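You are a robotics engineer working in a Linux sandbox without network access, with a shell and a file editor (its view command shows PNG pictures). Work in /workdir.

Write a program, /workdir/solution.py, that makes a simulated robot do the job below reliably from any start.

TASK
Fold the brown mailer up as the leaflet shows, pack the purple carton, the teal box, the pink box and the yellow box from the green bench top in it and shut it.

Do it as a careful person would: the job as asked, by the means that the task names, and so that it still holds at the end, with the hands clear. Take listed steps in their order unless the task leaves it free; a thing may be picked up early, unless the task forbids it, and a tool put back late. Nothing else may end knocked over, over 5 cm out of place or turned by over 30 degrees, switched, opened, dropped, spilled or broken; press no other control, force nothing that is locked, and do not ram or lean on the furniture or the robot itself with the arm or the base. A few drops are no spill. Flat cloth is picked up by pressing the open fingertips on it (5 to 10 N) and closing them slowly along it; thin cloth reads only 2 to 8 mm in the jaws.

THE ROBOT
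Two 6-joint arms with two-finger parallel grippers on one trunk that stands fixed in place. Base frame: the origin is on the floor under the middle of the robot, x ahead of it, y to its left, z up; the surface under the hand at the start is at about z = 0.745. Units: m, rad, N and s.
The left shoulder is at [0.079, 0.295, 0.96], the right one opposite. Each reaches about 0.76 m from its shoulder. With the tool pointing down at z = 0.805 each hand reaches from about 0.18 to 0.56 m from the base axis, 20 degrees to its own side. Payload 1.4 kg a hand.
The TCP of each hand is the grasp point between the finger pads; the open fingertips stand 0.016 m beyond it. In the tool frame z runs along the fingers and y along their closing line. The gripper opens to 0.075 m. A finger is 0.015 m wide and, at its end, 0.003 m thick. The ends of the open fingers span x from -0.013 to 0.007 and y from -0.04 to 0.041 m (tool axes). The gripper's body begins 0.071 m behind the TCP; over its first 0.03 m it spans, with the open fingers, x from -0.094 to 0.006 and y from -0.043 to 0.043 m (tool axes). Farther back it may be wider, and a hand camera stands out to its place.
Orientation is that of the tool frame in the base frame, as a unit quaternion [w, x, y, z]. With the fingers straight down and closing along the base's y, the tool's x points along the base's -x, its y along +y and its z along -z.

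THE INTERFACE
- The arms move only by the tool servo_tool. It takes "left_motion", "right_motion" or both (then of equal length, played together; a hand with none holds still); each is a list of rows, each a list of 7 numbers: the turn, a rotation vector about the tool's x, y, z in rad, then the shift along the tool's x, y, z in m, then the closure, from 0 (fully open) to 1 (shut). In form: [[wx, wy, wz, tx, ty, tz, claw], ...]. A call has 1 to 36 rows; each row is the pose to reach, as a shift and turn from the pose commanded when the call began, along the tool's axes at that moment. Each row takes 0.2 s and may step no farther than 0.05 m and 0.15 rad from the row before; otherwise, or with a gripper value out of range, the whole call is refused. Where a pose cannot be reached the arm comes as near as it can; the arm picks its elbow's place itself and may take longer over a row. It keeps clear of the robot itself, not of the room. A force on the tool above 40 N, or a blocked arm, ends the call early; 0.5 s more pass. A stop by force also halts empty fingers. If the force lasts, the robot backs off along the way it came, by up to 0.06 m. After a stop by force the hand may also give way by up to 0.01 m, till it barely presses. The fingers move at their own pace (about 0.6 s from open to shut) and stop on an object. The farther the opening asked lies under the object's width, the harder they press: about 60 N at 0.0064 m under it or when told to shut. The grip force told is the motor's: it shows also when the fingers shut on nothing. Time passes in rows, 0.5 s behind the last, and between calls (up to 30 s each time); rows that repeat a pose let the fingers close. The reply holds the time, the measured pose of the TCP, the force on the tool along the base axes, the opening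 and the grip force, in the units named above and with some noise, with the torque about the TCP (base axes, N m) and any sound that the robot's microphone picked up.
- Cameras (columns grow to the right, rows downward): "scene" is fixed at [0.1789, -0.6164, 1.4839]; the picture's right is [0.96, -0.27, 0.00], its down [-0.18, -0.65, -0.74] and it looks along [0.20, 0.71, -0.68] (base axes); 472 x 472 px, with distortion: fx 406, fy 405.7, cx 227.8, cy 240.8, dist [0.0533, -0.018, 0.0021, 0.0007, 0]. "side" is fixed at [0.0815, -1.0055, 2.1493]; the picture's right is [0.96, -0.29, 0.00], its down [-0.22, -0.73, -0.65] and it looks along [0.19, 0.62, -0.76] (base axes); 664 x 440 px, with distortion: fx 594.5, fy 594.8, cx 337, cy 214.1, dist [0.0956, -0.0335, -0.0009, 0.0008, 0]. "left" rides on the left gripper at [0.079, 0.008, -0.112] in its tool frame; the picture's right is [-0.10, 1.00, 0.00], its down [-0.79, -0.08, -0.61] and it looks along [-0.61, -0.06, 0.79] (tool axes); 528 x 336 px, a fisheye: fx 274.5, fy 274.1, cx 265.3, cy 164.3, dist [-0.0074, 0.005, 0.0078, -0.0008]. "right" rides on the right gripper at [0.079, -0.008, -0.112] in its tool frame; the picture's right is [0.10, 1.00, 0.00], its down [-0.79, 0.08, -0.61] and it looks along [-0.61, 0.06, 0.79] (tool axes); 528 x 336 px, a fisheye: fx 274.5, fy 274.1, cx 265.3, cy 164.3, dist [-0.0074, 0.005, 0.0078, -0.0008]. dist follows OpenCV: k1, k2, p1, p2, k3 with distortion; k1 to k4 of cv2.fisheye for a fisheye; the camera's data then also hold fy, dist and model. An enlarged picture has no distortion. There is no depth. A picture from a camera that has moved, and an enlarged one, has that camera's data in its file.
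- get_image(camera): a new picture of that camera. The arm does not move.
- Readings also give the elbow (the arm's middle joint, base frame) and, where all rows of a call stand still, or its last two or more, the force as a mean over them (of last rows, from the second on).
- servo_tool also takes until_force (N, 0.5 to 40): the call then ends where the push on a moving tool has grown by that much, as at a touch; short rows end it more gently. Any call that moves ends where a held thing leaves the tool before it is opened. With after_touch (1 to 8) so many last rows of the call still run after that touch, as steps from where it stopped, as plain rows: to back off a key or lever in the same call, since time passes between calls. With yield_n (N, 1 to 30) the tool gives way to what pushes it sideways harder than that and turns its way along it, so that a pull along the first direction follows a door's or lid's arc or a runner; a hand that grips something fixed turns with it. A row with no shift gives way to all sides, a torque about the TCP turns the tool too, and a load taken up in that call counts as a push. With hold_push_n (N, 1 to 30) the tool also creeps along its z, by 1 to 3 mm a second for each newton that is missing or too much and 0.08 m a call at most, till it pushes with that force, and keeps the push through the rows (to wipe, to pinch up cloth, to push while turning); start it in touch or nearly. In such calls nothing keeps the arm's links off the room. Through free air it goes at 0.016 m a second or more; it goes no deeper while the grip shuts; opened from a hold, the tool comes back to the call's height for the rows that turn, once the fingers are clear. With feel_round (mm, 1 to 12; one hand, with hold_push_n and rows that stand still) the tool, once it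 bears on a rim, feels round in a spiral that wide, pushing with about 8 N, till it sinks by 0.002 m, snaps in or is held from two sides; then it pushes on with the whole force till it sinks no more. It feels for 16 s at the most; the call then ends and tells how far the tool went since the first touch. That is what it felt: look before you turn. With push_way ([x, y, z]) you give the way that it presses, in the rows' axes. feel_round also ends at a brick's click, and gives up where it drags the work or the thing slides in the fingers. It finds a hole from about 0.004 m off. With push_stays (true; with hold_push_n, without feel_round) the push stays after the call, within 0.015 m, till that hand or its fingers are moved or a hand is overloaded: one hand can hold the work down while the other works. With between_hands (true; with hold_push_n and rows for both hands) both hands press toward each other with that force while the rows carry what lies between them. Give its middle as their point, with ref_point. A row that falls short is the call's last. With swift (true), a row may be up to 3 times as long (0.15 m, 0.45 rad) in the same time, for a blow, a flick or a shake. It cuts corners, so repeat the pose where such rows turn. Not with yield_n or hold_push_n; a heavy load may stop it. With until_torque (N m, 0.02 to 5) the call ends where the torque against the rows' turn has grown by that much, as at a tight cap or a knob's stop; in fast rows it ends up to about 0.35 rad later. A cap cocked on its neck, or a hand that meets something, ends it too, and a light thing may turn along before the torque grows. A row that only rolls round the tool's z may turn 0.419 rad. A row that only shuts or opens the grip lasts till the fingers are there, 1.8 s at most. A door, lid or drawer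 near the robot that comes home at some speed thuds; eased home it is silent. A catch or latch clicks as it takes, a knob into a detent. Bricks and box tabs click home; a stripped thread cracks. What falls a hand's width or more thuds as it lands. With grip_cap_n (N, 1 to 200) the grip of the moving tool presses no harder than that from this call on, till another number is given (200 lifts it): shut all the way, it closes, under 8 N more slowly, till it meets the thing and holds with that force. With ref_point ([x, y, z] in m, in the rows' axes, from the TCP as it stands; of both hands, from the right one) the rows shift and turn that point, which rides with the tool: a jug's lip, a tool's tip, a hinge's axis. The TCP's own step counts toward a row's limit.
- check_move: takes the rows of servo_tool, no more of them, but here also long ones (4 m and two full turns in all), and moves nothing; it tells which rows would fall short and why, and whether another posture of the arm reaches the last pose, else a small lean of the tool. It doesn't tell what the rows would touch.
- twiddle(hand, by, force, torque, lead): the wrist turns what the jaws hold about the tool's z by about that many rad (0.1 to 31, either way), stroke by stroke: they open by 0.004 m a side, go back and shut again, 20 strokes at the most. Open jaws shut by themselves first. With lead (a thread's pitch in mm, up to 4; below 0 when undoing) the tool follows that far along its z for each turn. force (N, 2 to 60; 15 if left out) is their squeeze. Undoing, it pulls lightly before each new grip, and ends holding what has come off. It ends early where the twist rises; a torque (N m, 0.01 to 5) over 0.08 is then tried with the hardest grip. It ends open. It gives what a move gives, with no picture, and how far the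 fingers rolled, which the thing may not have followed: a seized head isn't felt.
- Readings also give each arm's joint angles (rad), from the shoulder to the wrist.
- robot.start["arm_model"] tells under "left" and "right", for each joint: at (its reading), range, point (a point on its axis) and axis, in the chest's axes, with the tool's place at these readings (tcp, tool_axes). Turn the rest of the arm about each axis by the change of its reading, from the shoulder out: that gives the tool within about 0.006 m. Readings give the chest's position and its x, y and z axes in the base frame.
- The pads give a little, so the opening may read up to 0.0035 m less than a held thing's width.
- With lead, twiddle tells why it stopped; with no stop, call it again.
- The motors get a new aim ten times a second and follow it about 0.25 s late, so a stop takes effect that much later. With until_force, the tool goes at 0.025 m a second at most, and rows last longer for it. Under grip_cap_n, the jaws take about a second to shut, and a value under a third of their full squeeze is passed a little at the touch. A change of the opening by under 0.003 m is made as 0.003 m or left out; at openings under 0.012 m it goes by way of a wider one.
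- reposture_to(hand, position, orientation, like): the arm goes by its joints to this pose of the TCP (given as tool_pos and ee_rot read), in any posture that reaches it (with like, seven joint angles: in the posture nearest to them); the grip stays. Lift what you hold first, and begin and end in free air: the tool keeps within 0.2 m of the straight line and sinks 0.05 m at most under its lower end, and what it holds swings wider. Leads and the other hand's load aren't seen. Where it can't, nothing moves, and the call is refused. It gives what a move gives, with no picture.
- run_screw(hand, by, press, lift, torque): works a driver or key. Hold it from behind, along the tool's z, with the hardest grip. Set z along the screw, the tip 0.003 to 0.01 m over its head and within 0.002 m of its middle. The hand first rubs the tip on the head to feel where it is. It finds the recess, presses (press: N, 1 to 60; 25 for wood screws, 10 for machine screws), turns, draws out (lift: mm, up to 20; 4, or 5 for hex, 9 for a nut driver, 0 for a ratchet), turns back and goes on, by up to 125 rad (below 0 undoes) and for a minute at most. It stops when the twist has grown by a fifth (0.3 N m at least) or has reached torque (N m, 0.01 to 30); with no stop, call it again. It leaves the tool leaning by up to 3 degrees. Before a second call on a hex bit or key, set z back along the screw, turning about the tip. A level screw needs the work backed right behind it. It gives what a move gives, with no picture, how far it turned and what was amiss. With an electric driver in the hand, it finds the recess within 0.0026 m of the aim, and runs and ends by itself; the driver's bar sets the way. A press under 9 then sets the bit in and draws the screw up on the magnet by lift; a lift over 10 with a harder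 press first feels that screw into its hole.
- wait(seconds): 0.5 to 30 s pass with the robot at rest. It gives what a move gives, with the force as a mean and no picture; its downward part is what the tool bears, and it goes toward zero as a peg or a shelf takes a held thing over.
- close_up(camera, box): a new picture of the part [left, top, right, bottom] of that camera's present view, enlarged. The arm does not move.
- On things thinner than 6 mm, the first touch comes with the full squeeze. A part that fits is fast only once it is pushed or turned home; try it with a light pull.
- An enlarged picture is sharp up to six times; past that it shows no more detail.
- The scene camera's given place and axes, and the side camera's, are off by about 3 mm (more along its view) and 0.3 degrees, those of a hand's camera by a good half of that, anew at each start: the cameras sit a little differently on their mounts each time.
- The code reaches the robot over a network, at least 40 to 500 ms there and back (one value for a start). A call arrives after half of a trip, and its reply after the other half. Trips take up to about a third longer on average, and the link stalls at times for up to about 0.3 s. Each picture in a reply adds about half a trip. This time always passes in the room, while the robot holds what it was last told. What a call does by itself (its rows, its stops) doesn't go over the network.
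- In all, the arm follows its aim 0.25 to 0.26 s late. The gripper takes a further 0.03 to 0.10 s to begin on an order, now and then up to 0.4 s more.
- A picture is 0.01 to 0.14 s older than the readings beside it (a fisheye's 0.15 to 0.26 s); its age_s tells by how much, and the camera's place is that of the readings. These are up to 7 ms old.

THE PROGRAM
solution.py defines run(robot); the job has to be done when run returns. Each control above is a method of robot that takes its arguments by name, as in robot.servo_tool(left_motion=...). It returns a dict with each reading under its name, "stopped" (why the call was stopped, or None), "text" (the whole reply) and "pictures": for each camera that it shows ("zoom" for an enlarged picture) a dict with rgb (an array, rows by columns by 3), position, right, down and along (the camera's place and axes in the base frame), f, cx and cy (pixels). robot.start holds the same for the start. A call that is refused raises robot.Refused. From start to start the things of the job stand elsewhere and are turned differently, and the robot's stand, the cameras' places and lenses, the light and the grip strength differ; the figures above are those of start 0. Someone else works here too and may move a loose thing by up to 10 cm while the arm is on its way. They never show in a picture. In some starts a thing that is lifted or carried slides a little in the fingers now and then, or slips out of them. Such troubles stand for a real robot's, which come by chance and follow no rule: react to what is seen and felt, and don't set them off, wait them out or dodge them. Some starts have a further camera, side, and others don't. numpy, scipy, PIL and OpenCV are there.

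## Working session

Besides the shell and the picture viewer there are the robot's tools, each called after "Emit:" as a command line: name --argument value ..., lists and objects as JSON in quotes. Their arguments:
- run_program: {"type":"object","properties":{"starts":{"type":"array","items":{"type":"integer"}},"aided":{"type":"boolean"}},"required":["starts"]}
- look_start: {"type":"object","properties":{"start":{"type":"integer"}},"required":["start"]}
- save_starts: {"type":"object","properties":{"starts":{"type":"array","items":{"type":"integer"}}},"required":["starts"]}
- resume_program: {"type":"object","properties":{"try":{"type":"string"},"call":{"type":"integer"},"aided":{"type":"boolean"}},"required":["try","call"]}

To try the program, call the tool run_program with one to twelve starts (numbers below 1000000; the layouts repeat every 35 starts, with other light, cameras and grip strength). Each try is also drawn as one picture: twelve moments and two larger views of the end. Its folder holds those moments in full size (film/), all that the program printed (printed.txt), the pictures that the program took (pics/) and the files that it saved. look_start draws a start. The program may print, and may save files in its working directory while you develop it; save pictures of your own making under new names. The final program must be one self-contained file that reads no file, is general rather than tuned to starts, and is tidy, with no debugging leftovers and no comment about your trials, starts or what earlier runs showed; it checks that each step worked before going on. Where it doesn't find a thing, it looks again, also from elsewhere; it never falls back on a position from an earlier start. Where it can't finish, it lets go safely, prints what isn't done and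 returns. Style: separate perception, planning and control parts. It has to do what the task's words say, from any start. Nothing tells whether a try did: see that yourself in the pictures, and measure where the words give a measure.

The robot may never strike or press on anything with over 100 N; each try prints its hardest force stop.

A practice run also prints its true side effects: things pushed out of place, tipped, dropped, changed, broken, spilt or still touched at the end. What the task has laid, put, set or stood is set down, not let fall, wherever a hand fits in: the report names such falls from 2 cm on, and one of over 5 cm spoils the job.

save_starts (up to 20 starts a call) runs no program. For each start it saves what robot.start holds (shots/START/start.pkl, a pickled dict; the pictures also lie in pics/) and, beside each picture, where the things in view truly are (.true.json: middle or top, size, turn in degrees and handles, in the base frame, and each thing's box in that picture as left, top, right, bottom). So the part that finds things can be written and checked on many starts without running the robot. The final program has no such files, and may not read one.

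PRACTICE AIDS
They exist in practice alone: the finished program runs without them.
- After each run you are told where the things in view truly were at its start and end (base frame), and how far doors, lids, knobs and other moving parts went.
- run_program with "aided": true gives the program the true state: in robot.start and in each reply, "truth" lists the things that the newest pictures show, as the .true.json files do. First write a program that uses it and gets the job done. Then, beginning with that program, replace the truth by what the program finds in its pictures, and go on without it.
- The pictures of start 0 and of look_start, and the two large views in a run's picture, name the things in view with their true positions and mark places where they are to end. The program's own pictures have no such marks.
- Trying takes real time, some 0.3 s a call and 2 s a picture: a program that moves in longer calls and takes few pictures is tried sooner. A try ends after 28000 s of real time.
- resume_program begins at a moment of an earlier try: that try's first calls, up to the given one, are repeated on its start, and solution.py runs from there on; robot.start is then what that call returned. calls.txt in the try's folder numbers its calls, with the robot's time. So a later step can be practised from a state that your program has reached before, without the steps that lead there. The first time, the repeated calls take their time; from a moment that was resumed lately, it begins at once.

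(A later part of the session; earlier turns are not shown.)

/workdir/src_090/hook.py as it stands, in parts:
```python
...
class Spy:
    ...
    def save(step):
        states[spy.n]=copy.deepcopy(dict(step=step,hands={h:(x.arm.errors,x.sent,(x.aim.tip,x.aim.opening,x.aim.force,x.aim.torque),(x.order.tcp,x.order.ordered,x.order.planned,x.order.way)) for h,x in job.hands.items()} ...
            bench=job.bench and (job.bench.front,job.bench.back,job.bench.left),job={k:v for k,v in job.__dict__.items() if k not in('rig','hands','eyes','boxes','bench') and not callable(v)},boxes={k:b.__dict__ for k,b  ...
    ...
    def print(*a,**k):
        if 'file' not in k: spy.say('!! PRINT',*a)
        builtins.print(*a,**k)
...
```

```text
truly, parts that move: brown mailer right front ear turns from 90 (shut) to 0 (open) degrees: -0 at the start, -6 to 160.6 on the way, 89.5 at the end; brown mailer right outer wall turns from 90 (shut) to 0 (open) degrees: -0 at the start, -0 to 91.6 on the way, 89.6 at the end; brown mailer right wall top turns from 90 (shut) to 0 (open) degrees: 0 at the start, 0 to 84.3 on the way, 82.6 at the end; brown mailer front wall turns from 90 (shut) to 0 (open) degrees: 0 at the start, 0 to 137.8 on the way, 89.3 at the end; brown mailer right inner wall turns from 90 (shut) to 0 (open) degrees: 0 at the start, -0.1 to 112.1 on the way, 96.8 at the end; brown mailer left front ear turns from 90 (shut) to 0 (open) degrees: -0 at the start, -6 to 162.5 on the way, 89.5 at the end; brown mailer left outer wall turns from 90 (shut) to 0 (open) degrees: -0 at the start, -0 to 90.4 on the way, 89.6 at the end; brown mailer right back ear turns from 90 (shut) to 0 (open) degrees: 0 at the start, -1.1 to 150.1 on the way, 89.5 at the end
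Trying again: the purple carton is not in the jaws.
The mailer is folded, packed and shut.

start 181: the program ran to its end; ended at 984 s after 569 calls; force stops 0; side effects: none; picture: runs/093_start181/film.png
truly, at the start (base frame, m): brown mailer middle [0.369, 0.018, 0.746], turned -101.0 degrees; purple carton middle [0.338, -0.304, 0.759], turned 17.0 degrees; brown mailer inside top [0.372, 0.017, 0.748], turned -101.0 degrees; teal box middle [0.466, -0.234, 0.753], turned 161.0 degrees; pink box middle [0.258, 0.324, 0.753], turned 22.0 degrees; yellow box middle [0.547, 0.232, 0.753], turned -75.0 degrees; brown mailer left front ear middle [0.302, 0.155, 0.746], turned to -0.0 degrees (shut 90.0, open 0.0); brown mailer left outer wall middle [0.394, 0.148, 0.746], turned to -0.0 degrees (shut 90.0, open 0.0); brown mailer left wall top middle [0.402, 0.185, 0.746], turned to 0.0 degrees (shut 90.0, open 0.0); brown mailer front wall middle [0.278, 0.036, 0.746], turned to 0.0 degrees (shut 90.0, open 0.0); brown mailer left inner wall middle [0.409, 0.221, 0.746], turned to 0.0 degrees (shut 90.0, open 0.0); brown mailer right front ear middle [0.255, -0.083, 0.746], turned to -0.0 degrees (shut 90.0, open 0.0); brown mailer right outer wall middle [0.343, -0.112, 0.746], turned to -0.0 degrees (shut 90.0, open 0.0); brown mailer right wall top middle [0.335, -0.149, 0.746], turned to 0.0 degrees (shut 90.0, open 0.0); brown mailer left back ear middle [0.482, 0.119, 0.746], turned to 0.0 degrees (shut 90.0, open 0.0); brown mailer right inner wall middle [0.328, -0.185, 0.746], turned to 0.0 degrees (shut 90.0, open 0.0)
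truly, at the end (base frame, m): brown mailer middle [0.397, 0.001, 0.746], turned -88.0 degrees; purple carton middle [0.44, 0.006, 0.762], turned 2.0 degrees; brown mailer inside top [0.401, 0.001, 0.748], turned -88.0 degrees; teal box middle [0.382, 0.0, 0.756], turned 91.0 degrees; pink box middle [0.382, 0.043, 0.756], turned 92.0 degrees; yellow box middle [0.382, -0.043, 0.756], turned -90.0 degrees; brown mailer right wall top middle [0.401, -0.094, 0.815], turned to 81.9 degrees (shut 90.0, open 0.0); brown mailer left wall top middle [0.393, 0.096, 0.815], turned to 83.8 degrees (shut 90.0, open 0.0); brown mailer right front ear middle [0.368, -0.096, 0.779], turned to 89.5 degrees (shut 90.0, open 0.0); brown mailer right outer wall middle [0.401, -0.098, 0.781], turned to 89.6 degrees (shut 90.0, open 0.0); brown mailer right lid wing middle [0.402, -0.08, 0.787], turned to 103.1 degrees (shut 90.0, open 0.0); brown mailer right inner wall middle [0.401, -0.09, 0.782], turned to 97.4 degrees (shut 90.0, open 0.0); brown mailer left front ear middle [0.36, 0.095, 0.779], turned to 89.5 degrees (shut 90.0, open 0.0); brown mailer left outer wall middle [0.393, 0.099, 0.781], turned to 89.6 degrees (shut 90.0, open 0.0); brown mailer left inner wall middle [0.394, 0.092, 0.782], turned to 95.6 degrees (shut 90.0, open 0.0); brown mailer left lid wing middle [0.395, 0.082, 0.788], turned to 103.2 degrees (shut 90.0, open 0.0)
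truly, parts that move: brown mailer left front ear turns from 90 (shut) to 0 (open) degrees: -0 at the start, -5.8 to 155.9 on the way, 89.5 at the end; brown mailer left outer wall turns from 90 (shut) to 0 (open) degrees: -0 at the start, -0.1 to 90.3 on the way, 89.6 at the end; brown mailer left wall top turns from 90 (shut) to 0 (open) degrees: 0 at the start, 0 to 99.2 on the way, 83.8 at the end; brown mailer front wall turns from 90 (shut) to 0 (open) degrees: 0 at the start, 0 to 137.7 on the way, 89.3 at the end; brown mailer left inner wall turns from 90 (shut) to 0 (open) degrees: 0 at the start, -0.1 to 107.9 on the way, 95.6 at the end; brown mailer right front ear turns from 90 (shut) to 0 (open) degrees: -0 at the start, -5.8 to 157.3 on the way, 89.5 at the end; brown mailer right outer wall turns from 90 (shut) to 0 (open) degrees: -0 at the start, -0 to 91.9 on the way, 89.6 at the end; brown mailer right wall top turns from 90 (shut) to 0 (open) degrees: 0 at the start, 0 to 83.4 on the way, 81.9 at the end
The mailer is folded, packed and shut.

start 183: the program ran to its end; ended at 1224 s after 558 calls; force stops 0; side effects: none; picture: runs/093_start183/film.png
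truly, at the start (base frame, m): brown mailer middle [0.378, 0.107, 0.746], turned -95.0 degrees; purple carton middle [0.391, -0.239, 0.759], turned 12.0 degrees; brown mailer inside top [0.382, 0.106, 0.748], turned -95.0 degrees; teal box middle [0.631, -0.171, 0.753], turned -150.0 degrees; pink box middle [0.364, 0.4, 0.753], turned 170.0 degrees; yellow box middle [0.619, 0.284, 0.753], turned 113.0 degrees; brown mailer right front ear middle [0.276, -0.006, 0.746], turned to -0.0 degrees (shut 90.0, open 0.0); brown mailer front wall middle [0.286, 0.115, 0.746], turned to 0.0 degrees (shut 90.0, open 0.0); brown mailer left front ear middle [0.298, 0.236, 0.746], turned to -0.0 degrees (shut 90.0, open 0.0); brown mailer right inner wall middle [0.36, -0.099, 0.746], turned to 0.0 degrees (shut 90.0, open 0.0); brown mailer right wall top middle [0.363, -0.062, 0.746], turned to 0.0 degrees (shut 90.0, open 0.0); brown mailer right outer wall middle [0.366, -0.025, 0.746], turned to -0.0 degrees (shut 90.0, open 0.0); brown mailer left outer wall middle [0.39, 0.239, 0.746], turned to -0.0 degrees (shut 90.0, open 0.0); brown mailer left wall top middle [0.393, 0.276, 0.746], turned to 0.0 degrees (shut 90.0, open 0.0); brown mailer left inner wall middle [0.396, 0.313, 0.746], turned to 0.0 degrees (shut 90.0, open 0.0); brown mailer left back ear middle [0.48, 0.219, 0.746], turned to 0.0 degrees (shut 90.0, open 0.0)
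truly, at the end (base frame, m): brown mailer middle [0.406, 0.004, 0.746], turned -90.0 degrees; purple carton middle [0.447, 0.005, 0.762], turned -3.0 degrees; brown mailer inside top [0.41, 0.004, 0.748], turned -90.0 degrees; teal box middle [0.383, 0.007, 0.756], turned -92.0 degrees; pink box middle [0.396, 0.049, 0.756], turned 88.0 degrees; yellow box middle [0.39, -0.037, 0.756], turned 85.0 degrees; brown mailer right wall top middle [0.406, -0.092, 0.815], turned to 85.0 degrees (shut 90.0, open 0.0); brown mailer left wall top middle [0.407, 0.099, 0.815], turned to 82.9 degrees (shut 90.0, open 0.0); brown mailer right front ear middle [0.373, -0.091, 0.779], turned to 89.5 degrees (shut 90.0, open 0.0); brown mailer right outer wall middle [0.406, -0.095, 0.781], turned to 89.6 degrees (shut 90.0, open 0.0); brown mailer right lid wing middle [0.407, -0.078, 0.787], turned to 103.2 degrees (shut 90.0, open 0.0); brown mailer left front ear middle [0.374, 0.099, 0.779], turned to 89.5 degrees (shut 90.0, open 0.0); brown mailer right inner wall middle [0.406, -0.088, 0.782], turned to 94.4 degrees (shut 90.0, open 0.0); brown mailer left outer wall middle [0.407, 0.102, 0.781], turned to 89.6 degrees (shut 90.0, open 0.0); brown mailer left inner wall middle [0.407, 0.095, 0.782], turned to 96.5 degrees (shut 90.0, open 0.0); brown mailer left lid wing middle [0.408, 0.085, 0.788], turned to 103.2 degrees (shut 90.0, open 0.0)
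truly, parts that move: brown mailer right front ear turns from 90 (shut) to 0 (open) degrees: -0 at the start, -7.8 to 163.5 on the way, 89.5 at the end; brown mailer front wall turns from 90 (shut) to 0 (open) degrees: 0 at the start, 0 to 138.8 on the way, 89.4 at the end; brown mailer left front ear turns from 90 (shut) to 0 (open) degrees: -0 at the start, -7.8 to 161.6 on the way, 89.5 at the end; brown mailer right inner wall turns from 90 (shut) to 0 (open) degrees: 0 at the start, 0 to 109 on the way, 94.4 at the end; brown mailer right wall top turns from 90 (shut) to 0 (open) degrees: 0 at the start, 0 to 86.7 on the way, 85 at the end; brown mailer right outer wall turns from 90 (shut) to 0 (open) degrees: -0 at the start, -0 to 91.7 on the way, 89.6 at the end; brown mailer left outer wall turns from 90 (shut) to 0 (open) degrees: -0 at the start, -0 to 90.3 on the way, 89.6 at the end; brown mailer left wall top turns from 90 (shut) to 0 (open) degrees: 0 at the start, 0 to 99.1 on the way, 82.9 at the end
The mailer is folded, packed and shut.

start 187: the program ran to its end; ended at 1089 s after 555 calls; force stops 0; side effects: none; picture: runs/093_start187/film.png
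truly, at the start (base frame, m): brown mailer middle [0.435, 0.003, 0.746], turned -92.0 degrees; purple carton middle [0.36, -0.319, 0.759], turned -9.0 degrees; brown mailer inside top [0.439, 0.002, 0.748], turned -92.0 degrees; teal box middle [0.658, -0.287, 0.753], turned 16.0 degrees; pink box middle [0.552, 0.29, 0.753], turned -17.0 degrees; yellow box middle [0.43, 0.32, 0.753], turned -109.0 degrees; brown mailer left front ear middle [0.348, 0.127, 0.746], turned to -0.0 degrees (shut 90.0, open 0.0); brown mailer right front ear middle [0.34, -0.116, 0.746], turned to -0.0 degrees (shut 90.0, open 0.0); brown mailer left outer wall middle [0.44, 0.135, 0.746], turned to -0.0 degrees (shut 90.0, open 0.0); brown mailer right outer wall middle [0.431, -0.13, 0.746], turned to -0.0 degrees (shut 90.0, open 0.0); brown mailer front wall middle [0.343, 0.006, 0.746], turned to 0.0 degrees (shut 90.0, open 0.0); brown mailer left wall top middle [0.441, 0.172, 0.746], turned to 0.0 degrees (shut 90.0, open 0.0); brown mailer right wall top middle [0.429, -0.167, 0.746], turned to 0.0 degrees (shut 90.0, open 0.0); brown mailer left inner wall middle [0.442, 0.209, 0.746], turned to 0.0 degrees (shut 90.0, open 0.0); brown mailer right inner wall middle [0.428, -0.204, 0.746], turned to 0.0 degrees (shut 90.0, open 0.0); brown mailer right back ear middle [0.523, -0.122, 0.746], turned to 0.0 degrees (shut 90.0, open 0.0)
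truly, at the end (base frame, m): brown mailer middle [0.399, -0.002, 0.746], turned -88.0 degrees; purple carton middle [0.442, 0.003, 0.762], turned 2.0 degrees; brown mailer inside top [0.403, -0.002, 0.748], turned -88.0 degrees; teal box middle [0.383, -0.001, 0.756], turned 91.0 degrees; pink box middle [0.386, 0.042, 0.756], turned -89.0 degrees; yellow box middle [0.387, -0.043, 0.756], turned -93.0 degrees; brown mailer right wall top middle [0.402, -0.097, 0.815], turned to 81.9 degrees (shut 90.0, open 0.0); brown mailer left wall top middle [0.397, 0.093, 0.815], turned to 85.2 degrees (shut 90.0, open 0.0); brown mailer right front ear middle [0.369, -0.098, 0.78], turned to 89.5 degrees (shut 90.0, open 0.0); brown mailer right outer wall middle [0.402, -0.1, 0.781], turned to 89.6 degrees (shut 90.0, open 0.0); brown mailer right lid wing middle [0.402, -0.083, 0.787], turned to 103.1 degrees (shut 90.0, open 0.0); brown mailer right inner wall middle [0.401, -0.093, 0.782], turned to 97.4 degrees (shut 90.0, open 0.0); brown mailer left front ear middle [0.364, 0.092, 0.78], turned to 89.5 degrees (shut 90.0, open 0.0); brown mailer left outer wall middle [0.396, 0.097, 0.781], turned to 89.6 degrees (shut 90.0, open 0.0); brown mailer left inner wall middle [0.397, 0.089, 0.782], turned to 94.2 degrees (shut 90.0, open 0.0); brown mailer left lid wing middle [0.398, 0.079, 0.788], turned to 103.2 degrees (shut 90.0, open 0.0)
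truly, parts that move: brown mailer left front ear turns from 90 (shut) to 0 (open) degrees: -0 at the start, -6.9 to 165 on the way, 89.5 at the end; brown mailer right front ear turns from 90 (shut) to 0 (open) degrees: -0 at the start, -6.9 to 166.5 on the way, 89.5 at the end; brown mailer left outer wall turns from 90 (shut) to 0 (open) degrees: -0 at the start, -0 to 90.3 on the way, 89.6 at the end; brown mailer right outer wall turns from 90 (shut) to 0 (open) degrees: -0 at the start, -0 to 91.5 on the way, 89.6 at the end; brown mailer front wall turns from 90 (shut) to 0 (open) degrees: 0 at the start, 0 to 138.3 on the way, 89.2 at the end; brown mailer left wall top turns from 90 (shut) to 0 (open) degrees: 0 at the start, 0 to 99.1 on the way, 85.2 at the end; brown mailer right wall top turns from 90 (shut) to 0 (open) degrees: 0 at the start, 0 to 84.3 on the way, 81.9 at the end; brown mailer left inner wall turns from 90 (shut) to 0 (open) degrees: 0 at the start, -0.1 to 110.9 on the way, 94.2 at the end
The mailer is folded, packed and shut.

start 188: the program ran to its end; ended at 1076 s after 572 calls; force stops 0; side effects: none; picture: runs/093_start188/film.png
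truly, at the start (base frame, m): brown mailer middle [0.358, 0.012, 0.746], turned -88.0 degrees; purple carton middle [0.249, -0.214, 0.759], turned -167.0 degrees; brown mailer inside top [0.362, 0.012, 0.748], turned -88.0 degrees; teal box middle [0.576, -0.26, 0.753], turned 118.0 degrees; pink box middle [0.549, 0.268, 0.753], turned 174.0 degrees; yellow box middle [0.283, 0.401, 0.753], turned -53.0 degrees; brown mailer left wall top middle [0.354, 0.182, 0.746], turned to 0.0 degrees (shut 90.0, open 0.0); brown mailer left outer wall middle [0.355, 0.144, 0.746], turned to -0.0 degrees (shut 90.0, open 0.0); brown mailer right front ear middle [0.27, -0.112, 0.746], turned to -0.0 degrees (shut 90.0, open 0.0); brown mailer left inner wall middle [0.353, 0.218, 0.746], turned to 0.0 degrees (shut 90.0, open 0.0); brown mailer right outer wall middle [0.362, -0.121, 0.746], turned to -0.0 degrees (shut 90.0, open 0.0); brown mailer right wall top middle [0.363, -0.158, 0.746], turned to 0.0 degrees (shut 90.0, open 0.0); brown mailer right inner wall middle [0.364, -0.195, 0.746], turned to 0.0 degrees (shut 90.0, open 0.0); brown mailer left front ear middle [0.263, 0.131, 0.746], turned to -0.0 degrees (shut 90.0, open 0.0); brown mailer left back ear middle [0.447, 0.136, 0.746], turned to 0.0 degrees (shut 90.0, open 0.0); brown mailer front wall middle [0.266, 0.009, 0.746], turned to 0.0 degrees (shut 90.0, open 0.0)
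truly, at the end (base frame, m): brown mailer middle [0.423, 0.006, 0.746], turned -89.0 degrees; purple carton middle [0.464, 0.008, 0.762], turned 179.0 degrees; brown mailer inside top [0.427, 0.006, 0.748], turned -89.0 degrees; teal box middle [0.401, 0.007, 0.756], turned 89.0 degrees; pink box middle [0.405, 0.05, 0.756], turned -91.0 degrees; yellow box middle [0.411, -0.038, 0.756], turned -95.0 degrees; brown mailer right wall top middle [0.425, -0.09, 0.815], turned to 85.6 degrees (shut 90.0, open 0.0); brown mailer left wall top middle [0.421, 0.101, 0.815], turned to 84.6 degrees (shut 90.0, open 0.0); brown mailer right front ear middle [0.392, -0.09, 0.779], turned to 89.5 degrees (shut 90.0, open 0.0); brown mailer left front ear middle [0.388, 0.1, 0.779], turned to 89.5 degrees (shut 90.0, open 0.0); brown mailer right outer wall middle [0.425, -0.093, 0.781], turned to 89.6 degrees (shut 90.0, open 0.0); brown mailer right lid wing middle [0.426, -0.076, 0.787], turned to 103.1 degrees (shut 90.0, open 0.0); brown mailer right inner wall middle [0.425, -0.086, 0.782], turned to 93.8 degrees (shut 90.0, open 0.0); brown mailer left outer wall middle [0.421, 0.104, 0.781], turned to 89.6 degrees (shut 90.0, open 0.0); brown mailer left inner wall middle [0.421, 0.097, 0.782], turned to 94.8 degrees (shut 90.0, open 0.0); brown mailer left lid wing middle [0.422, 0.087, 0.788], turned to 103.2 degrees (shut 90.0, open 0.0)
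truly, parts that move: brown mailer left wall top turns from 90 (shut) to 0 (open) degrees: 0 at the start, 0 to 99.2 on the way, 84.6 at the end; brown mailer left outer wall turns from 90 (shut) to 0 (open) degrees: -0 at the start, -0 to 90.4 on the way, 89.6 at the end; brown mailer right front ear turns from 90 (shut) to 0 (open) degrees: -0 at the start, -4.5 to 165.1 on the way, 89.5 at the end; brown mailer left inner wall turns from 90 (shut) to 0 (open) degrees: 0 at the start, 0 to 105.9 on the way, 94.8 at the end; brown mailer right outer wall turns from 90 (shut) to 0 (open) degrees: -0 at the start, -0 to 91.9 on the way, 89.6 at the end; brown mailer right wall top turns from 90 (shut) to 0 (open) degrees: 0 at the start, 0 to 87.5 on the way, 85.6 at the end; brown mailer right inner wall turns from 90 (shut) to 0 (open) degrees: 0 at the start, 0 to 105.7 on the way, 93.8 at the end; brown mailer left front ear turns from 90 (shut) to 0 (open) degrees: -0 at the start, -4.5 to 161.2 on the way, 89.5 at the end
The mailer is folded, packed and shut.

start 190: the program ran to its end; ended at 1011 s after 580 calls; force stops 0; side effects: none; picture: runs/093_start190/film.png
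truly, at the start (base frame, m): brown mailer middle [0.439, -0.038, 0.746], turned -71.0 degrees; purple carton middle [0.456, -0.336, 0.759], turned 129.0 degrees; brown mailer inside top [0.443, -0.037, 0.748], turned -71.0 degrees; teal box middle [0.633, -0.225, 0.753], turned 147.0 degrees; pink box middle [0.568, 0.259, 0.753], turned 179.0 degrees; yellow box middle [0.545, 0.34, 0.753], turned 110.0 degrees; brown mailer left front ear middle [0.313, 0.047, 0.746], turned to -0.0 degrees (shut 90.0, open 0.0); brown mailer left wall top middle [0.384, 0.123, 0.746], turned to 0.0 degrees (shut 90.0, open 0.0); brown mailer left inner wall middle [0.372, 0.158, 0.746], turned to 0.0 degrees (shut 90.0, open 0.0); brown mailer left outer wall middle [0.396, 0.088, 0.746], turned to -0.0 degrees (shut 90.0, open 0.0); brown mailer left back ear middle [0.487, 0.107, 0.746], turned to 0.0 degrees (shut 90.0, open 0.0); brown mailer front wall middle [0.352, -0.068, 0.746], turned to 0.0 degrees (shut 90.0, open 0.0); brown mailer back wall middle [0.527, -0.008, 0.746], turned to -0.0 degrees (shut 90.0, open 0.0); brown mailer left lid wing middle [0.578, 0.128, 0.746], turned to 0.0 degrees (shut 90.0, open 0.0); brown mailer right front ear middle [0.392, -0.182, 0.746], turned to -0.0 degrees (shut 90.0, open 0.0); brown mailer lid middle [0.614, 0.022, 0.746], turned to -0.0 degrees (shut 90.0, open 0.0)
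truly, at the end (base frame, m): brown mailer middle [0.4, 0.011, 0.746], turned -92.0 degrees; purple carton middle [0.443, 0.015, 0.762], turned -2.0 degrees; brown mailer inside top [0.404, 0.011, 0.748], turned -92.0 degrees; teal box middle [0.383, 0.014, 0.756], turned 87.0 degrees; pink box middle [0.387, 0.057, 0.756], turned -93.0 degrees; yellow box middle [0.386, -0.03, 0.756], turned 84.0 degrees; brown mailer right wall top middle [0.397, -0.084, 0.815], turned to 83.2 degrees (shut 90.0, open 0.0); brown mailer left wall top middle [0.403, 0.106, 0.815], turned to 82.3 degrees (shut 90.0, open 0.0); brown mailer right front ear middle [0.364, -0.083, 0.779], turned to 89.5 degrees (shut 90.0, open 0.0); brown mailer right outer wall middle [0.397, -0.087, 0.781], turned to 89.6 degrees (shut 90.0, open 0.0); brown mailer left front ear middle [0.37, 0.107, 0.779], turned to 89.5 degrees (shut 90.0, open 0.0); brown mailer right lid wing middle [0.399, -0.07, 0.787], turned to 103.1 degrees (shut 90.0, open 0.0); brown mailer right inner wall middle [0.397, -0.08, 0.782], turned to 96.1 degrees (shut 90.0, open 0.0); brown mailer left outer wall middle [0.403, 0.11, 0.781], turned to 89.6 degrees (shut 90.0, open 0.0); brown mailer left inner wall middle [0.403, 0.103, 0.782], turned to 97.1 degrees (shut 90.0, open 0.0); brown mailer left lid wing middle [0.404, 0.092, 0.788], turned to 103.2 degrees (shut 90.0, open 0.0)
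truly, parts that move: brown mailer left front ear turns from 90 (shut) to 0 (open) degrees: -0 at the start, -5.9 to 160.4 on the way, 89.5 at the end; brown mailer left wall top turns from 90 (shut) to 0 (open) degrees: 0 at the start, 0 to 99.3 on the way, 82.3 at the end; brown mailer left inner wall turns from 90 (shut) to 0 (open) degrees: 0 at the start, -0.1 to 112.1 on the way, 97.1 at the end; brown mailer left outer wall turns from 90 (shut) to 0 (open) degrees: -0 at the start, -0 to 90.4 on the way, 89.6 at the end; brown mailer left back ear turns from 90 (shut) to 0 (open) degrees: 0 at the start, -3.2 to 151.3 on the way, 89.5 at the end; brown mailer front wall turns from 90 (shut) to 0 (open) degrees: 0 at the start, 0 to 137.8 on the way, 89.3 at the end; brown mailer back wall turns from 90 (shut) to 0 (open) degrees: -0 at the start, -1.2 to 138.2 on the way, 91.1 at the end; brown mailer left lid wing turns from 90 (shut) to 0 (open) degrees: 0 at the start, -1.3 to 172 on the way, 103.2 at the end
The mailer is folded, packed and shut.

start 192: the program ran to its end; ended at 1132 s after 583 calls; force stops 1, the hardest at 40 N; side effects: none; picture: runs/093_start192/film.png
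truly, at the start (base frame, m): brown mailer middle [0.445, 0.061, 0.746], turned -72.0 degrees; purple carton middle [0.37, -0.15, 0.759], turned -136.0 degrees; brown mailer inside top [0.449, 0.063, 0.748], turned -72.0 degrees; teal box middle [0.633, -0.11, 0.753], turned -151.0 degrees; pink box middle [0.641, 0.344, 0.753], turned 9.0 degrees; yellow box middle [0.556, 0.439, 0.753], turned 161.0 degrees; brown mailer left wall top middle [0.392, 0.223, 0.746], turned to 0.0 degrees (shut 90.0, open 0.0); brown mailer left inner wall middle [0.38, 0.258, 0.746], turned to 0.0 degrees (shut 90.0, open 0.0); brown mailer left front ear middle [0.32, 0.148, 0.746], turned to -0.0 degrees (shut 90.0, open 0.0); brown mailer left outer wall middle [0.404, 0.187, 0.746], turned to -0.0 degrees (shut 90.0, open 0.0); brown mailer left back ear middle [0.494, 0.205, 0.746], turned to 0.0 degrees (shut 90.0, open 0.0); brown mailer front wall middle [0.357, 0.032, 0.746], turned to 0.0 degrees (shut 90.0, open 0.0); brown mailer back wall middle [0.534, 0.091, 0.746], turned to -0.0 degrees (shut 90.0, open 0.0); brown mailer left lid wing middle [0.585, 0.226, 0.746], turned to 0.0 degrees (shut 90.0, open 0.0); brown mailer lid middle [0.621, 0.12, 0.746], turned to -0.0 degrees (shut 90.0, open 0.0); brown mailer right front ear middle [0.397, -0.083, 0.746], turned to -0.0 degrees (shut 90.0, open 0.0)
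truly, at the end (base frame, m): brown mailer middle [0.414, 0.017, 0.746], turned -87.0 degrees; purple carton middle [0.456, 0.023, 0.762], turned -178.0 degrees; brown mailer inside top [0.418, 0.017, 0.748], turned -87.0 degrees; teal box middle [0.391, 0.017, 0.756], turned -88.0 degrees; pink box middle [0.395, 0.06, 0.756], turned 92.0 degrees; yellow box middle [0.401, -0.025, 0.756], turned 88.0 degrees; brown mailer left wall top middle [0.409, 0.112, 0.815], turned to 84.1 degrees (shut 90.0, open 0.0); brown mailer right wall top middle [0.42, -0.078, 0.815], turned to 82.2 degrees (shut 90.0, open 0.0); brown mailer left front ear middle [0.376, 0.11, 0.779], turned to 89.5 degrees (shut 90.0, open 0.0); brown mailer right front ear middle [0.387, -0.08, 0.779], turned to 89.5 degrees (shut 90.0, open 0.0); brown mailer left outer wall middle [0.409, 0.115, 0.781], turned to 89.6 degrees (shut 90.0, open 0.0); brown mailer left inner wall middle [0.409, 0.108, 0.782], turned to 95.2 degrees (shut 90.0, open 0.0); brown mailer left lid wing middle [0.411, 0.098, 0.788], turned to 103.2 degrees (shut 90.0, open 0.0); brown mailer right outer wall middle [0.42, -0.081, 0.781], turned to 89.6 degrees (shut 90.0, open 0.0); brown mailer right lid wing middle [0.42, -0.064, 0.787], turned to 103.0 degrees (shut 90.0, open 0.0); brown mailer right inner wall middle [0.419, -0.074, 0.782], turned to 97.2 degrees (shut 90.0, open 0.0)
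truly, parts that move: brown mailer left wall top turns from 90 (shut) to 0 (open) degrees: 0 at the start, 0 to 99.1 on the way, 84.1 at the end; brown mailer left inner wall turns from 90 (shut) to 0 (open) degrees: 0 at the start, 0 to 109.1 on the way, 95.2 at the end; brown mailer left front ear turns from 90 (shut) to 0 (open) degrees: -0 at the start, -3.4 to 159.8 on the way, 89.5 at the end; brown mailer left outer wall turns from 90 (shut) to 0 (open) degrees: -0 at the start, -0.1 to 90.3 on the way, 89.6 at the end; brown mailer left back ear turns from 90 (shut) to 0 (open) degrees: 0 at the start, -3.2 to 144.5 on the way, 89.5 at the end; brown mailer front wall turns from 90 (shut) to 0 (open) degrees: 0 at the start, 0 to 136.3 on the way, 89.3 at the end; brown mailer back wall turns from 90 (shut) to 0 (open) degrees: -0 at the start, -1.2 to 138.1 on the way, 91 at the end; brown mailer left lid wing turns from 90 (shut) to 0 (open) degrees: 0 at the start, -1.5 to 172 on the way, 103.2 at the end
Trying again: the purple carton is not in the jaws.
The mailer is folded, packed and shut.

start 193: the program ran to its end; ended at 1300 s after 574 calls; force stops 1, the hardest at 40 N; side effects: none; picture: runs/093_start193/film.png
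truly, at the start (base frame, m): brown mailer middle [0.358, -0.069, 0.746], turned -100.0 degrees; purple carton middle [0.299, -0.351, 0.759], turned 63.0 degrees; brown mailer inside top [0.362, -0.07, 0.748], turned -100.0 degrees; teal box middle [0.422, -0.329, 0.753], turned 67.0 degrees; pink box middle [0.657, 0.114, 0.753], turned -76.0 degrees; yellow box middle [0.346, 0.302, 0.753], turned 87.0 degrees; brown mailer left front ear middle [0.289, 0.066, 0.746], turned to -0.0 degrees (shut 90.0, open 0.0); brown mailer front wall middle [0.267, -0.053, 0.746], turned to 0.0 degrees (shut 90.0, open 0.0); brown mailer left outer wall middle [0.382, 0.061, 0.746], turned to -0.0 degrees (shut 90.0, open 0.0); brown mailer left wall top middle [0.388, 0.098, 0.746], turned to 0.0 degrees (shut 90.0, open 0.0); brown mailer left inner wall middle [0.395, 0.134, 0.746], turned to 0.0 degrees (shut 90.0, open 0.0); brown mailer right front ear middle [0.247, -0.172, 0.746], turned to -0.0 degrees (shut 90.0, open 0.0); brown mailer right outer wall middle [0.335, -0.2, 0.746], turned to -0.0 degrees (shut 90.0, open 0.0); brown mailer right wall top middle [0.328, -0.236, 0.746], turned to 0.0 degrees (shut 90.0, open 0.0); brown mailer left back ear middle [0.47, 0.034, 0.746], turned to 0.0 degrees (shut 90.0, open 0.0); brown mailer right inner wall middle [0.322, -0.273, 0.746], turned to 0.0 degrees (shut 90.0, open 0.0)
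truly, at the end (base frame, m): brown mailer middle [0.412, -0.005, 0.746], turned -89.0 degrees; purple carton middle [0.454, -0.005, 0.762], turned -1.0 degrees; brown mailer inside top [0.416, -0.005, 0.748], turned -89.0 degrees; teal box middle [0.392, -0.004, 0.756], turned 90.0 degrees; pink box middle [0.396, 0.039, 0.756], turned -90.0 degrees; yellow box middle [0.396, -0.048, 0.756], turned 86.0 degrees; brown mailer right wall top middle [0.413, -0.101, 0.815], turned to 78.5 degrees (shut 90.0, open 0.0); brown mailer left wall top middle [0.411, 0.09, 0.815], turned to 86.4 degrees (shut 90.0, open 0.0); brown mailer right front ear middle [0.38, -0.101, 0.779], turned to 89.5 degrees (shut 90.0, open 0.0); brown mailer right outer wall middle [0.413, -0.104, 0.781], turned to 89.7 degrees (shut 90.0, open 0.0); brown mailer right lid wing middle [0.414, -0.087, 0.787], turned to 103.1 degrees (shut 90.0, open 0.0); brown mailer right inner wall middle [0.413, -0.097, 0.782], turned to 100.8 degrees (shut 90.0, open 0.0); brown mailer left front ear middle [0.378, 0.089, 0.779], turned to 89.5 degrees (shut 90.0, open 0.0); brown mailer left outer wall middle [0.411, 0.093, 0.781], turned to 89.6 degrees (shut 90.0, open 0.0); brown mailer left inner wall middle [0.411, 0.086, 0.781], turned to 93.0 degrees (shut 90.0, open 0.0); brown mailer left lid wing middle [0.412, 0.076, 0.788], turned to 103.2 degrees (shut 90.0, open 0.0)
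truly, parts that move: brown mailer left front ear turns from 90 (shut) to 0 (open) degrees: -0 at the start, -6.3 to 159.1 on the way, 89.5 at the end; brown mailer front wall turns from 90 (shut) to 0 (open) degrees: 0 at the start, 0 to 138 on the way, 89.3 at the end; brown mailer left outer wall turns from 90 (shut) to 0 (open) degrees: -0 at the start, -0 to 90.4 on the way, 89.6 at the end; brown mailer left wall top turns from 90 (shut) to 0 (open) degrees: 0 at the start, 0 to 99.5 on the way, 86.4 at the end; brown mailer left inner wall turns from 90 (shut) to 0 (open) degrees: 0 at the start, -0.1 to 106.4 on the way, 93 at the end; brown mailer right front ear turns from 90 (shut) to 0 (open) degrees: -0 at the start, -6.3 to 164 on the way, 89.5 at the end; brown mailer right outer wall turns from 90 (shut) to 0 (open) degrees: -0 at the start, -0.1 to 91.7 on the way, 89.7 at the end; brown mailer right wall top turns from 90 (shut) to 0 (open) degrees: 0 at the start, 0 to 82 on the way, 78.5 at the end
Easing off: stopped in row 8 (right hand): the force on the tool passed its limit at 40 N (the readings are from after the stop); the commanded pose is now the measured one.
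The mailer is folded, packed and shut.

start 195: the program ran to its end; ended at 973 s after 568 calls; force stops 0; side effects: none; picture: runs/093_start195/film.png
truly, at the start (base frame, m): brown mailer middle [0.464, 0.114, 0.746], turned -84.0 degrees; purple carton middle [0.407, -0.202, 0.759], turned 76.0 degrees; brown mailer inside top [0.468, 0.115, 0.748], turned -84.0 degrees; teal box middle [0.658, -0.095, 0.753], turned -136.0 degrees; pink box middle [0.584, 0.352, 0.753], turned -18.0 degrees; yellow box middle [0.467, 0.416, 0.753], turned 24.0 degrees; brown mailer left front ear middle [0.361, 0.226, 0.746], turned to -0.0 degrees (shut 90.0, open 0.0); brown mailer left wall top middle [0.448, 0.283, 0.746], turned to 0.0 degrees (shut 90.0, open 0.0); brown mailer left inner wall middle [0.444, 0.32, 0.746], turned to 0.0 degrees (shut 90.0, open 0.0); brown mailer left outer wall middle [0.451, 0.246, 0.746], turned to -0.0 degrees (shut 90.0, open 0.0); brown mailer right front ear middle [0.385, -0.015, 0.746], turned to -0.0 degrees (shut 90.0, open 0.0); brown mailer front wall middle [0.372, 0.105, 0.746], turned to 0.0 degrees (shut 90.0, open 0.0); brown mailer left back ear middle [0.544, 0.244, 0.746], turned to 0.0 degrees (shut 90.0, open 0.0); brown mailer right outer wall middle [0.478, -0.018, 0.746], turned to -0.0 degrees (shut 90.0, open 0.0); brown mailer right wall top middle [0.481, -0.055, 0.746], turned to 0.0 degrees (shut 90.0, open 0.0); brown mailer right inner wall middle [0.485, -0.091, 0.746], turned to 0.0 degrees (shut 90.0, open 0.0)
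truly, at the end (base frame, m): brown mailer middle [0.405, 0.003, 0.746], turned -89.0 degrees; purple carton middle [0.447, 0.006, 0.762], turned 1.0 degrees; brown mailer inside top [0.409, 0.003, 0.748], turned -89.0 degrees; teal box middle [0.388, 0.004, 0.756], turned -89.0 degrees; pink box middle [0.391, 0.047, 0.756], turned -89.0 degrees; yellow box middle [0.388, -0.037, 0.756], turned 88.0 degrees; brown mailer right wall top middle [0.406, -0.093, 0.815], turned to 84.8 degrees (shut 90.0, open 0.0); brown mailer left wall top middle [0.403, 0.098, 0.815], turned to 83.1 degrees (shut 90.0, open 0.0); brown mailer right front ear middle [0.373, -0.093, 0.78], turned to 89.5 degrees (shut 90.0, open 0.0); brown mailer right outer wall middle [0.407, -0.096, 0.781], turned to 89.6 degrees (shut 90.0, open 0.0); brown mailer right lid wing middle [0.407, -0.079, 0.787], turned to 103.1 degrees (shut 90.0, open 0.0); brown mailer right inner wall middle [0.406, -0.089, 0.782], turned to 94.5 degrees (shut 90.0, open 0.0); brown mailer left front ear middle [0.37, 0.097, 0.78], turned to 89.5 degrees (shut 90.0, open 0.0); brown mailer left outer wall middle [0.403, 0.101, 0.781], turned to 89.6 degrees (shut 90.0, open 0.0); brown mailer left inner wall middle [0.403, 0.094, 0.782], turned to 96.3 degrees (shut 90.0, open 0.0); brown mailer left lid wing middle [0.404, 0.084, 0.788], turned to 103.2 degrees (shut 90.0, open 0.0)
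truly, parts that move: brown mailer left front ear turns from 90 (shut) to 0 (open) degrees: -0 at the start, -6.7 to 161.8 on the way, 89.5 at the end; brown mailer left wall top turns from 90 (shut) to 0 (open) degrees: 0 at the start, 0 to 99.2 on the way, 83.1 at the end; brown mailer left inner wall turns from 90 (shut) to 0 (open) degrees: 0 at the start, 0 to 107.8 on the way, 96.3 at the end; brown mailer left outer wall turns from 90 (shut) to 0 (open) degrees: -0 at the start, -0 to 90.4 on the way, 89.6 at the end; brown mailer right front ear turns from 90 (shut) to 0 (open) degrees: -0 at the start, -6.7 to 159.1 on the way, 89.5 at the end; brown mailer front wall turns from 90 (shut) to 0 (open) degrees: 0 at the start, 0 to 138.2 on the way, 89.2 at the end; brown mailer left back ear turns from 90 (shut) to 0 (open) degrees: 0 at the start, -3.2 to 143 on the way, 89.5 at the end; brown mailer right outer wall turns from 90 (shut) to 0 (open) degrees: -0 at the start, -0 to 91.4 on the way, 89.6 at the end
The mailer is folded, packed and shut.

start 197: the program ran to its end; ended at 980 s after 545 calls; force stops 0; side effects: none; picture: runs/093_start197/film.png
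truly, at the start (base frame, m): brown mailer middle [0.437, -0.048, 0.746], turned -65.0 degrees; purple carton middle [0.385, -0.328, 0.759], turned -116.0 degrees; brown mailer inside top [0.44, -0.047, 0.748], turned -65.0 degrees; teal box middle [0.534, -0.378, 0.753], turned 170.0 degrees; pink box middle [0.537, 0.318, 0.753], turned -122.0 degrees; yellow box middle [0.455, 0.258, 0.753], turned -90.0 degrees; brown mailer left inner wall middle [0.349, 0.139, 0.746], turned to 0.0 degrees (shut 90.0, open 0.0); brown mailer left wall top middle [0.365, 0.106, 0.746], turned to 0.0 degrees (shut 90.0, open 0.0); brown mailer left outer wall middle [0.38, 0.072, 0.746], turned to -0.0 degrees (shut 90.0, open 0.0); brown mailer left front ear middle [0.302, 0.023, 0.746], turned to -0.0 degrees (shut 90.0, open 0.0); brown mailer front wall middle [0.353, -0.088, 0.746], turned to 0.0 degrees (shut 90.0, open 0.0); brown mailer right front ear middle [0.405, -0.197, 0.746], turned to -0.0 degrees (shut 90.0, open 0.0); brown mailer left back ear middle [0.468, 0.1, 0.746], turned to 0.0 degrees (shut 90.0, open 0.0); brown mailer right outer wall middle [0.493, -0.168, 0.746], turned to -0.0 degrees (shut 90.0, open 0.0); brown mailer right wall top middle [0.509, -0.202, 0.746], turned to 0.0 degrees (shut 90.0, open 0.0); brown mailer left lid wing middle [0.556, 0.132, 0.746], turned to 0.0 degrees (shut 90.0, open 0.0)
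truly, at the end (base frame, m): brown mailer middle [0.419, 0.0, 0.746], turned -89.0 degrees; purple carton middle [0.461, 0.012, 0.762], turned -179.0 degrees; brown mailer inside top [0.423, 0.001, 0.748], turned -89.0 degrees; teal box middle [0.399, 0.004, 0.756], turned -92.0 degrees; pink box middle [0.401, 0.046, 0.756], turned -92.0 degrees; yellow box middle [0.404, -0.043, 0.756], turned -94.0 degrees; brown mailer right wall top middle [0.42, -0.095, 0.815], turned to 83.1 degrees (shut 90.0, open 0.0); brown mailer left wall top middle [0.417, 0.096, 0.815], turned to 81.9 degrees (shut 90.0, open 0.0); brown mailer right front ear middle [0.387, -0.095, 0.779], turned to 89.5 degrees (shut 90.0, open 0.0); brown mailer left front ear middle [0.384, 0.095, 0.779], turned to 89.5 degrees (shut 90.0, open 0.0); brown mailer right outer wall middle [0.42, -0.098, 0.781], turned to 89.6 degrees (shut 90.0, open 0.0); brown mailer right lid wing middle [0.421, -0.081, 0.787], turned to 103.1 degrees (shut 90.0, open 0.0); brown mailer right inner wall middle [0.42, -0.091, 0.782], turned to 96.2 degrees (shut 90.0, open 0.0); brown mailer left outer wall middle [0.417, 0.099, 0.781], turned to 89.6 degrees (shut 90.0, open 0.0); brown mailer left inner wall middle [0.417, 0.092, 0.782], turned to 97.4 degrees (shut 90.0, open 0.0); brown mailer left lid wing middle [0.419, 0.082, 0.788], turned to 103.2 degrees (shut 90.0, open 0.0)
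truly, parts that move: brown mailer left inner wall turns from 90 (shut) to 0 (open) degrees: 0 at the start, 0 to 105.9 on the way, 97.4 at the end; brown mailer left wall top turns from 90 (shut) to 0 (open) degrees: 0 at the start, -0.1 to 98.4 on the way, 81.9 at the end; brown mailer left outer wall turns from 90 (shut) to 0 (open) degrees: -0 at the start, -0 to 90.3 on the way, 89.6 at the end; brown mailer left front ear turns from 90 (shut) to 0 (open) degrees: -0 at the start, -5.4 to 155.8 on the way, 89.5 at the end; brown mailer front wall turns from 90 (shut) to 0 (open) degrees: 0 at the start, 0 to 137.5 on the way, 89.3 at the end; brown mailer right front ear turns from 90 (shut) to 0 (open) degrees: -0 at the start, -5.4 to 161 on the way, 89.5 at the end; brown mailer left back ear turns from 90 (shut) to 0 (open) degrees: 0 at the start, -3.2 to 148 on the way, 89.5 at the end; brown mailer right outer wall turns from 90 (shut) to 0 (open) degrees: -0 at the start, -0 to 91.5 on the way, 89.6 at the end
The mailer is folded, packed and shut.
```

```bash
cd /workdir && grep -c HOOK solution.py; diff solution.py runs/093_start197/solution.py && echo same; ls -d runs/093_* ; ls runs/093_start197 | head; ls runs/093_start197/film | head -20; wc -l solution.py
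```

```text
0
same
runs/093_start176
runs/093_start178
runs/093_start179
runs/093_start181
runs/093_start183
runs/093_start187
runs/093_start188
runs/093_start190
runs/093_start192
runs/093_start193
runs/093_start195
runs/093_start197
calls.txt
film
film.png
pics
printed.txt
solution.py
00_0s.png
01_34s.png
02_72s.png
03_105s.png
04_154s.png
05_215s.png
06_307s.png
07_439s.png
08_612s.png
09_717s.png
10_840s.png
11_980s.png
2237 solution.py
```

```bash
cd /workdir && python3 - <<'E'
import glob,os
from PIL import Image, ImageDraw
ds=sorted(glob.glob('runs/093_start*'))
ds=[d for d in ds if os.path.isdir(d)]
W,H=480,340
m=Image.new('RGB',(W*4,H*3))
for i,d in enumerate(ds):
    fs=sorted(glob.glob(d+'/film/*'))
    z=sorted(glob.glob(d+'/pics/*_zoom.png'))
    im=Image.open(z[-1]).convert('RGB'); im.thumbnail((W,H))
    ImageDraw.Draw(im).text((4,4),os.path.basename(d),fill=(255,255,0))
    m.paste(im,((i%4)*W,(i//4)*H))
m.save('/tmp/m.png')
print(fs[-4:])
E
```

```text
['runs/093_start197/film/08_612s.png', 'runs/093_start197/film/09_717s.png', 'runs/093_start197/film/10_840s.png', 'runs/093_start197/film/11_980s.png']
```

View /tmp/m.png

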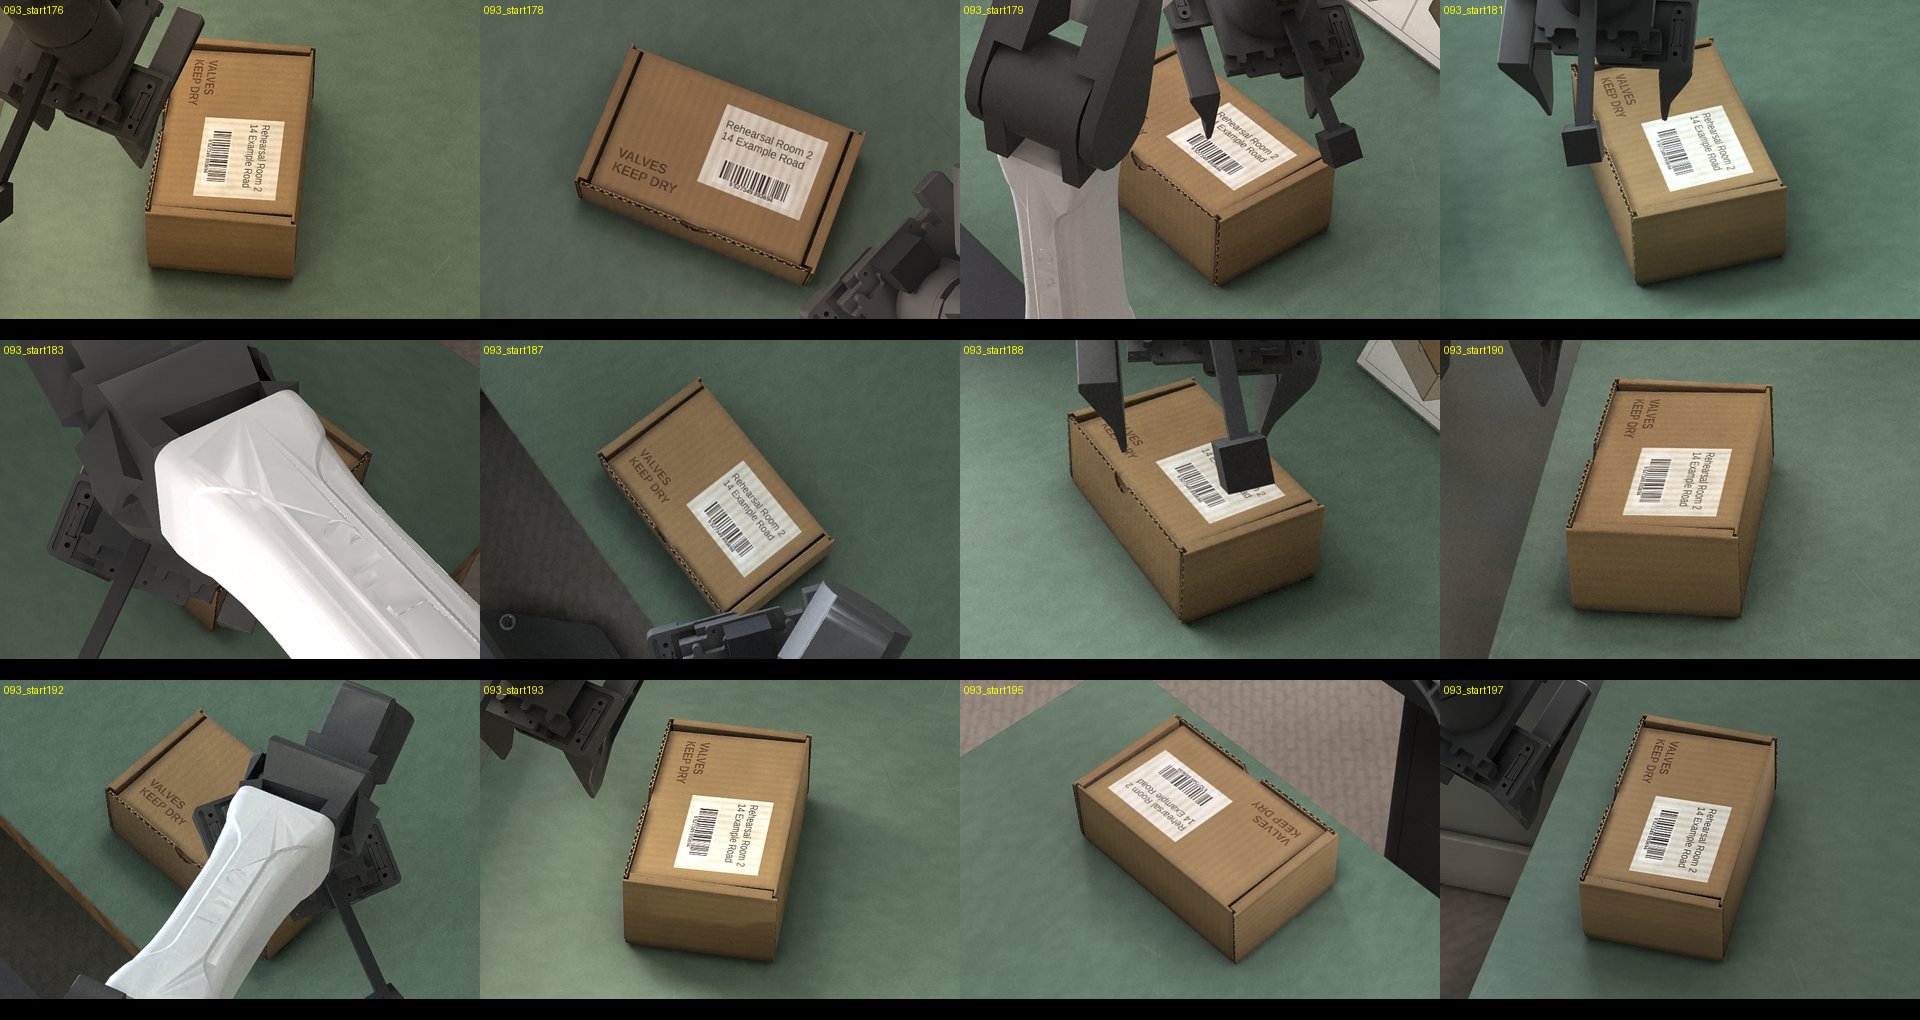

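```bash
cd /workdir && python3 -m py_compile solution.py && echo ok; grep -nE "open\(|pickle|truth|imwrite|\.save\(|np\.load|import " solution.py; grep -niE "start [0-9]|trial|earlier run|debug|TODO" solution.py; for d in runs/093_start*; do echo "$d: $(tail -n 2 $d/printed.txt | tr '\n' '|' | cut -c1-200)"; done
```

```text
ok
8:import itertools
9:import re
11:import cv2
12:import numpy as np
13:from scipy.optimize import least_squares
14:from scipy.spatial.transform import Rotation
547:                for trial in (best + move, best - move):
548:                    value = score(trial)
550:                        best, top = trial, value
609:            trials = [np.r_[values[:index], angle, values[index + 1:]]
611:            values = max([values, *trials], key=score)
705:    trials = itertools.product(point[0] + np.arange(-36, 37, 12), point[1] + np.arange(-36, 37, 12), (0, 45, 90, 135))
706:    trials = sorted(trials, key=score)[-5:] if yaw is None else [(*point[:2], yaw)]
707:    rough = [climb(score, trial, (6, 6, 12), 1) for trial in trials]
runs/093_start176: The mailer is folded, packed and shut.|
runs/093_start178: The mailer is folded, packed and shut.|
runs/093_start179: Trying again: the purple carton is not in the jaws.|The mailer is folded, packed and shut.|
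runs/093_start181: The mailer is folded, packed and shut.|
runs/093_start183: The mailer is folded, packed and shut.|
runs/093_start187: The mailer is folded, packed and shut.|
runs/093_start188: The mailer is folded, packed and shut.|
runs/093_start190: The mailer is folded, packed and shut.|
runs/093_start192: Trying again: the purple carton is not in the jaws.|The mailer is folded, packed and shut.|
runs/093_start193: Easing off: stopped in row 8 (right hand): the force on the tool passed its limit at 40 N (the readings are from after the stop); the commanded pose is now the measured one.|The mailer is folded, pack
runs/093_start195: The mailer is folded, packed and shut.|
runs/093_start197: The mailer is folded, packed and shut.|
```

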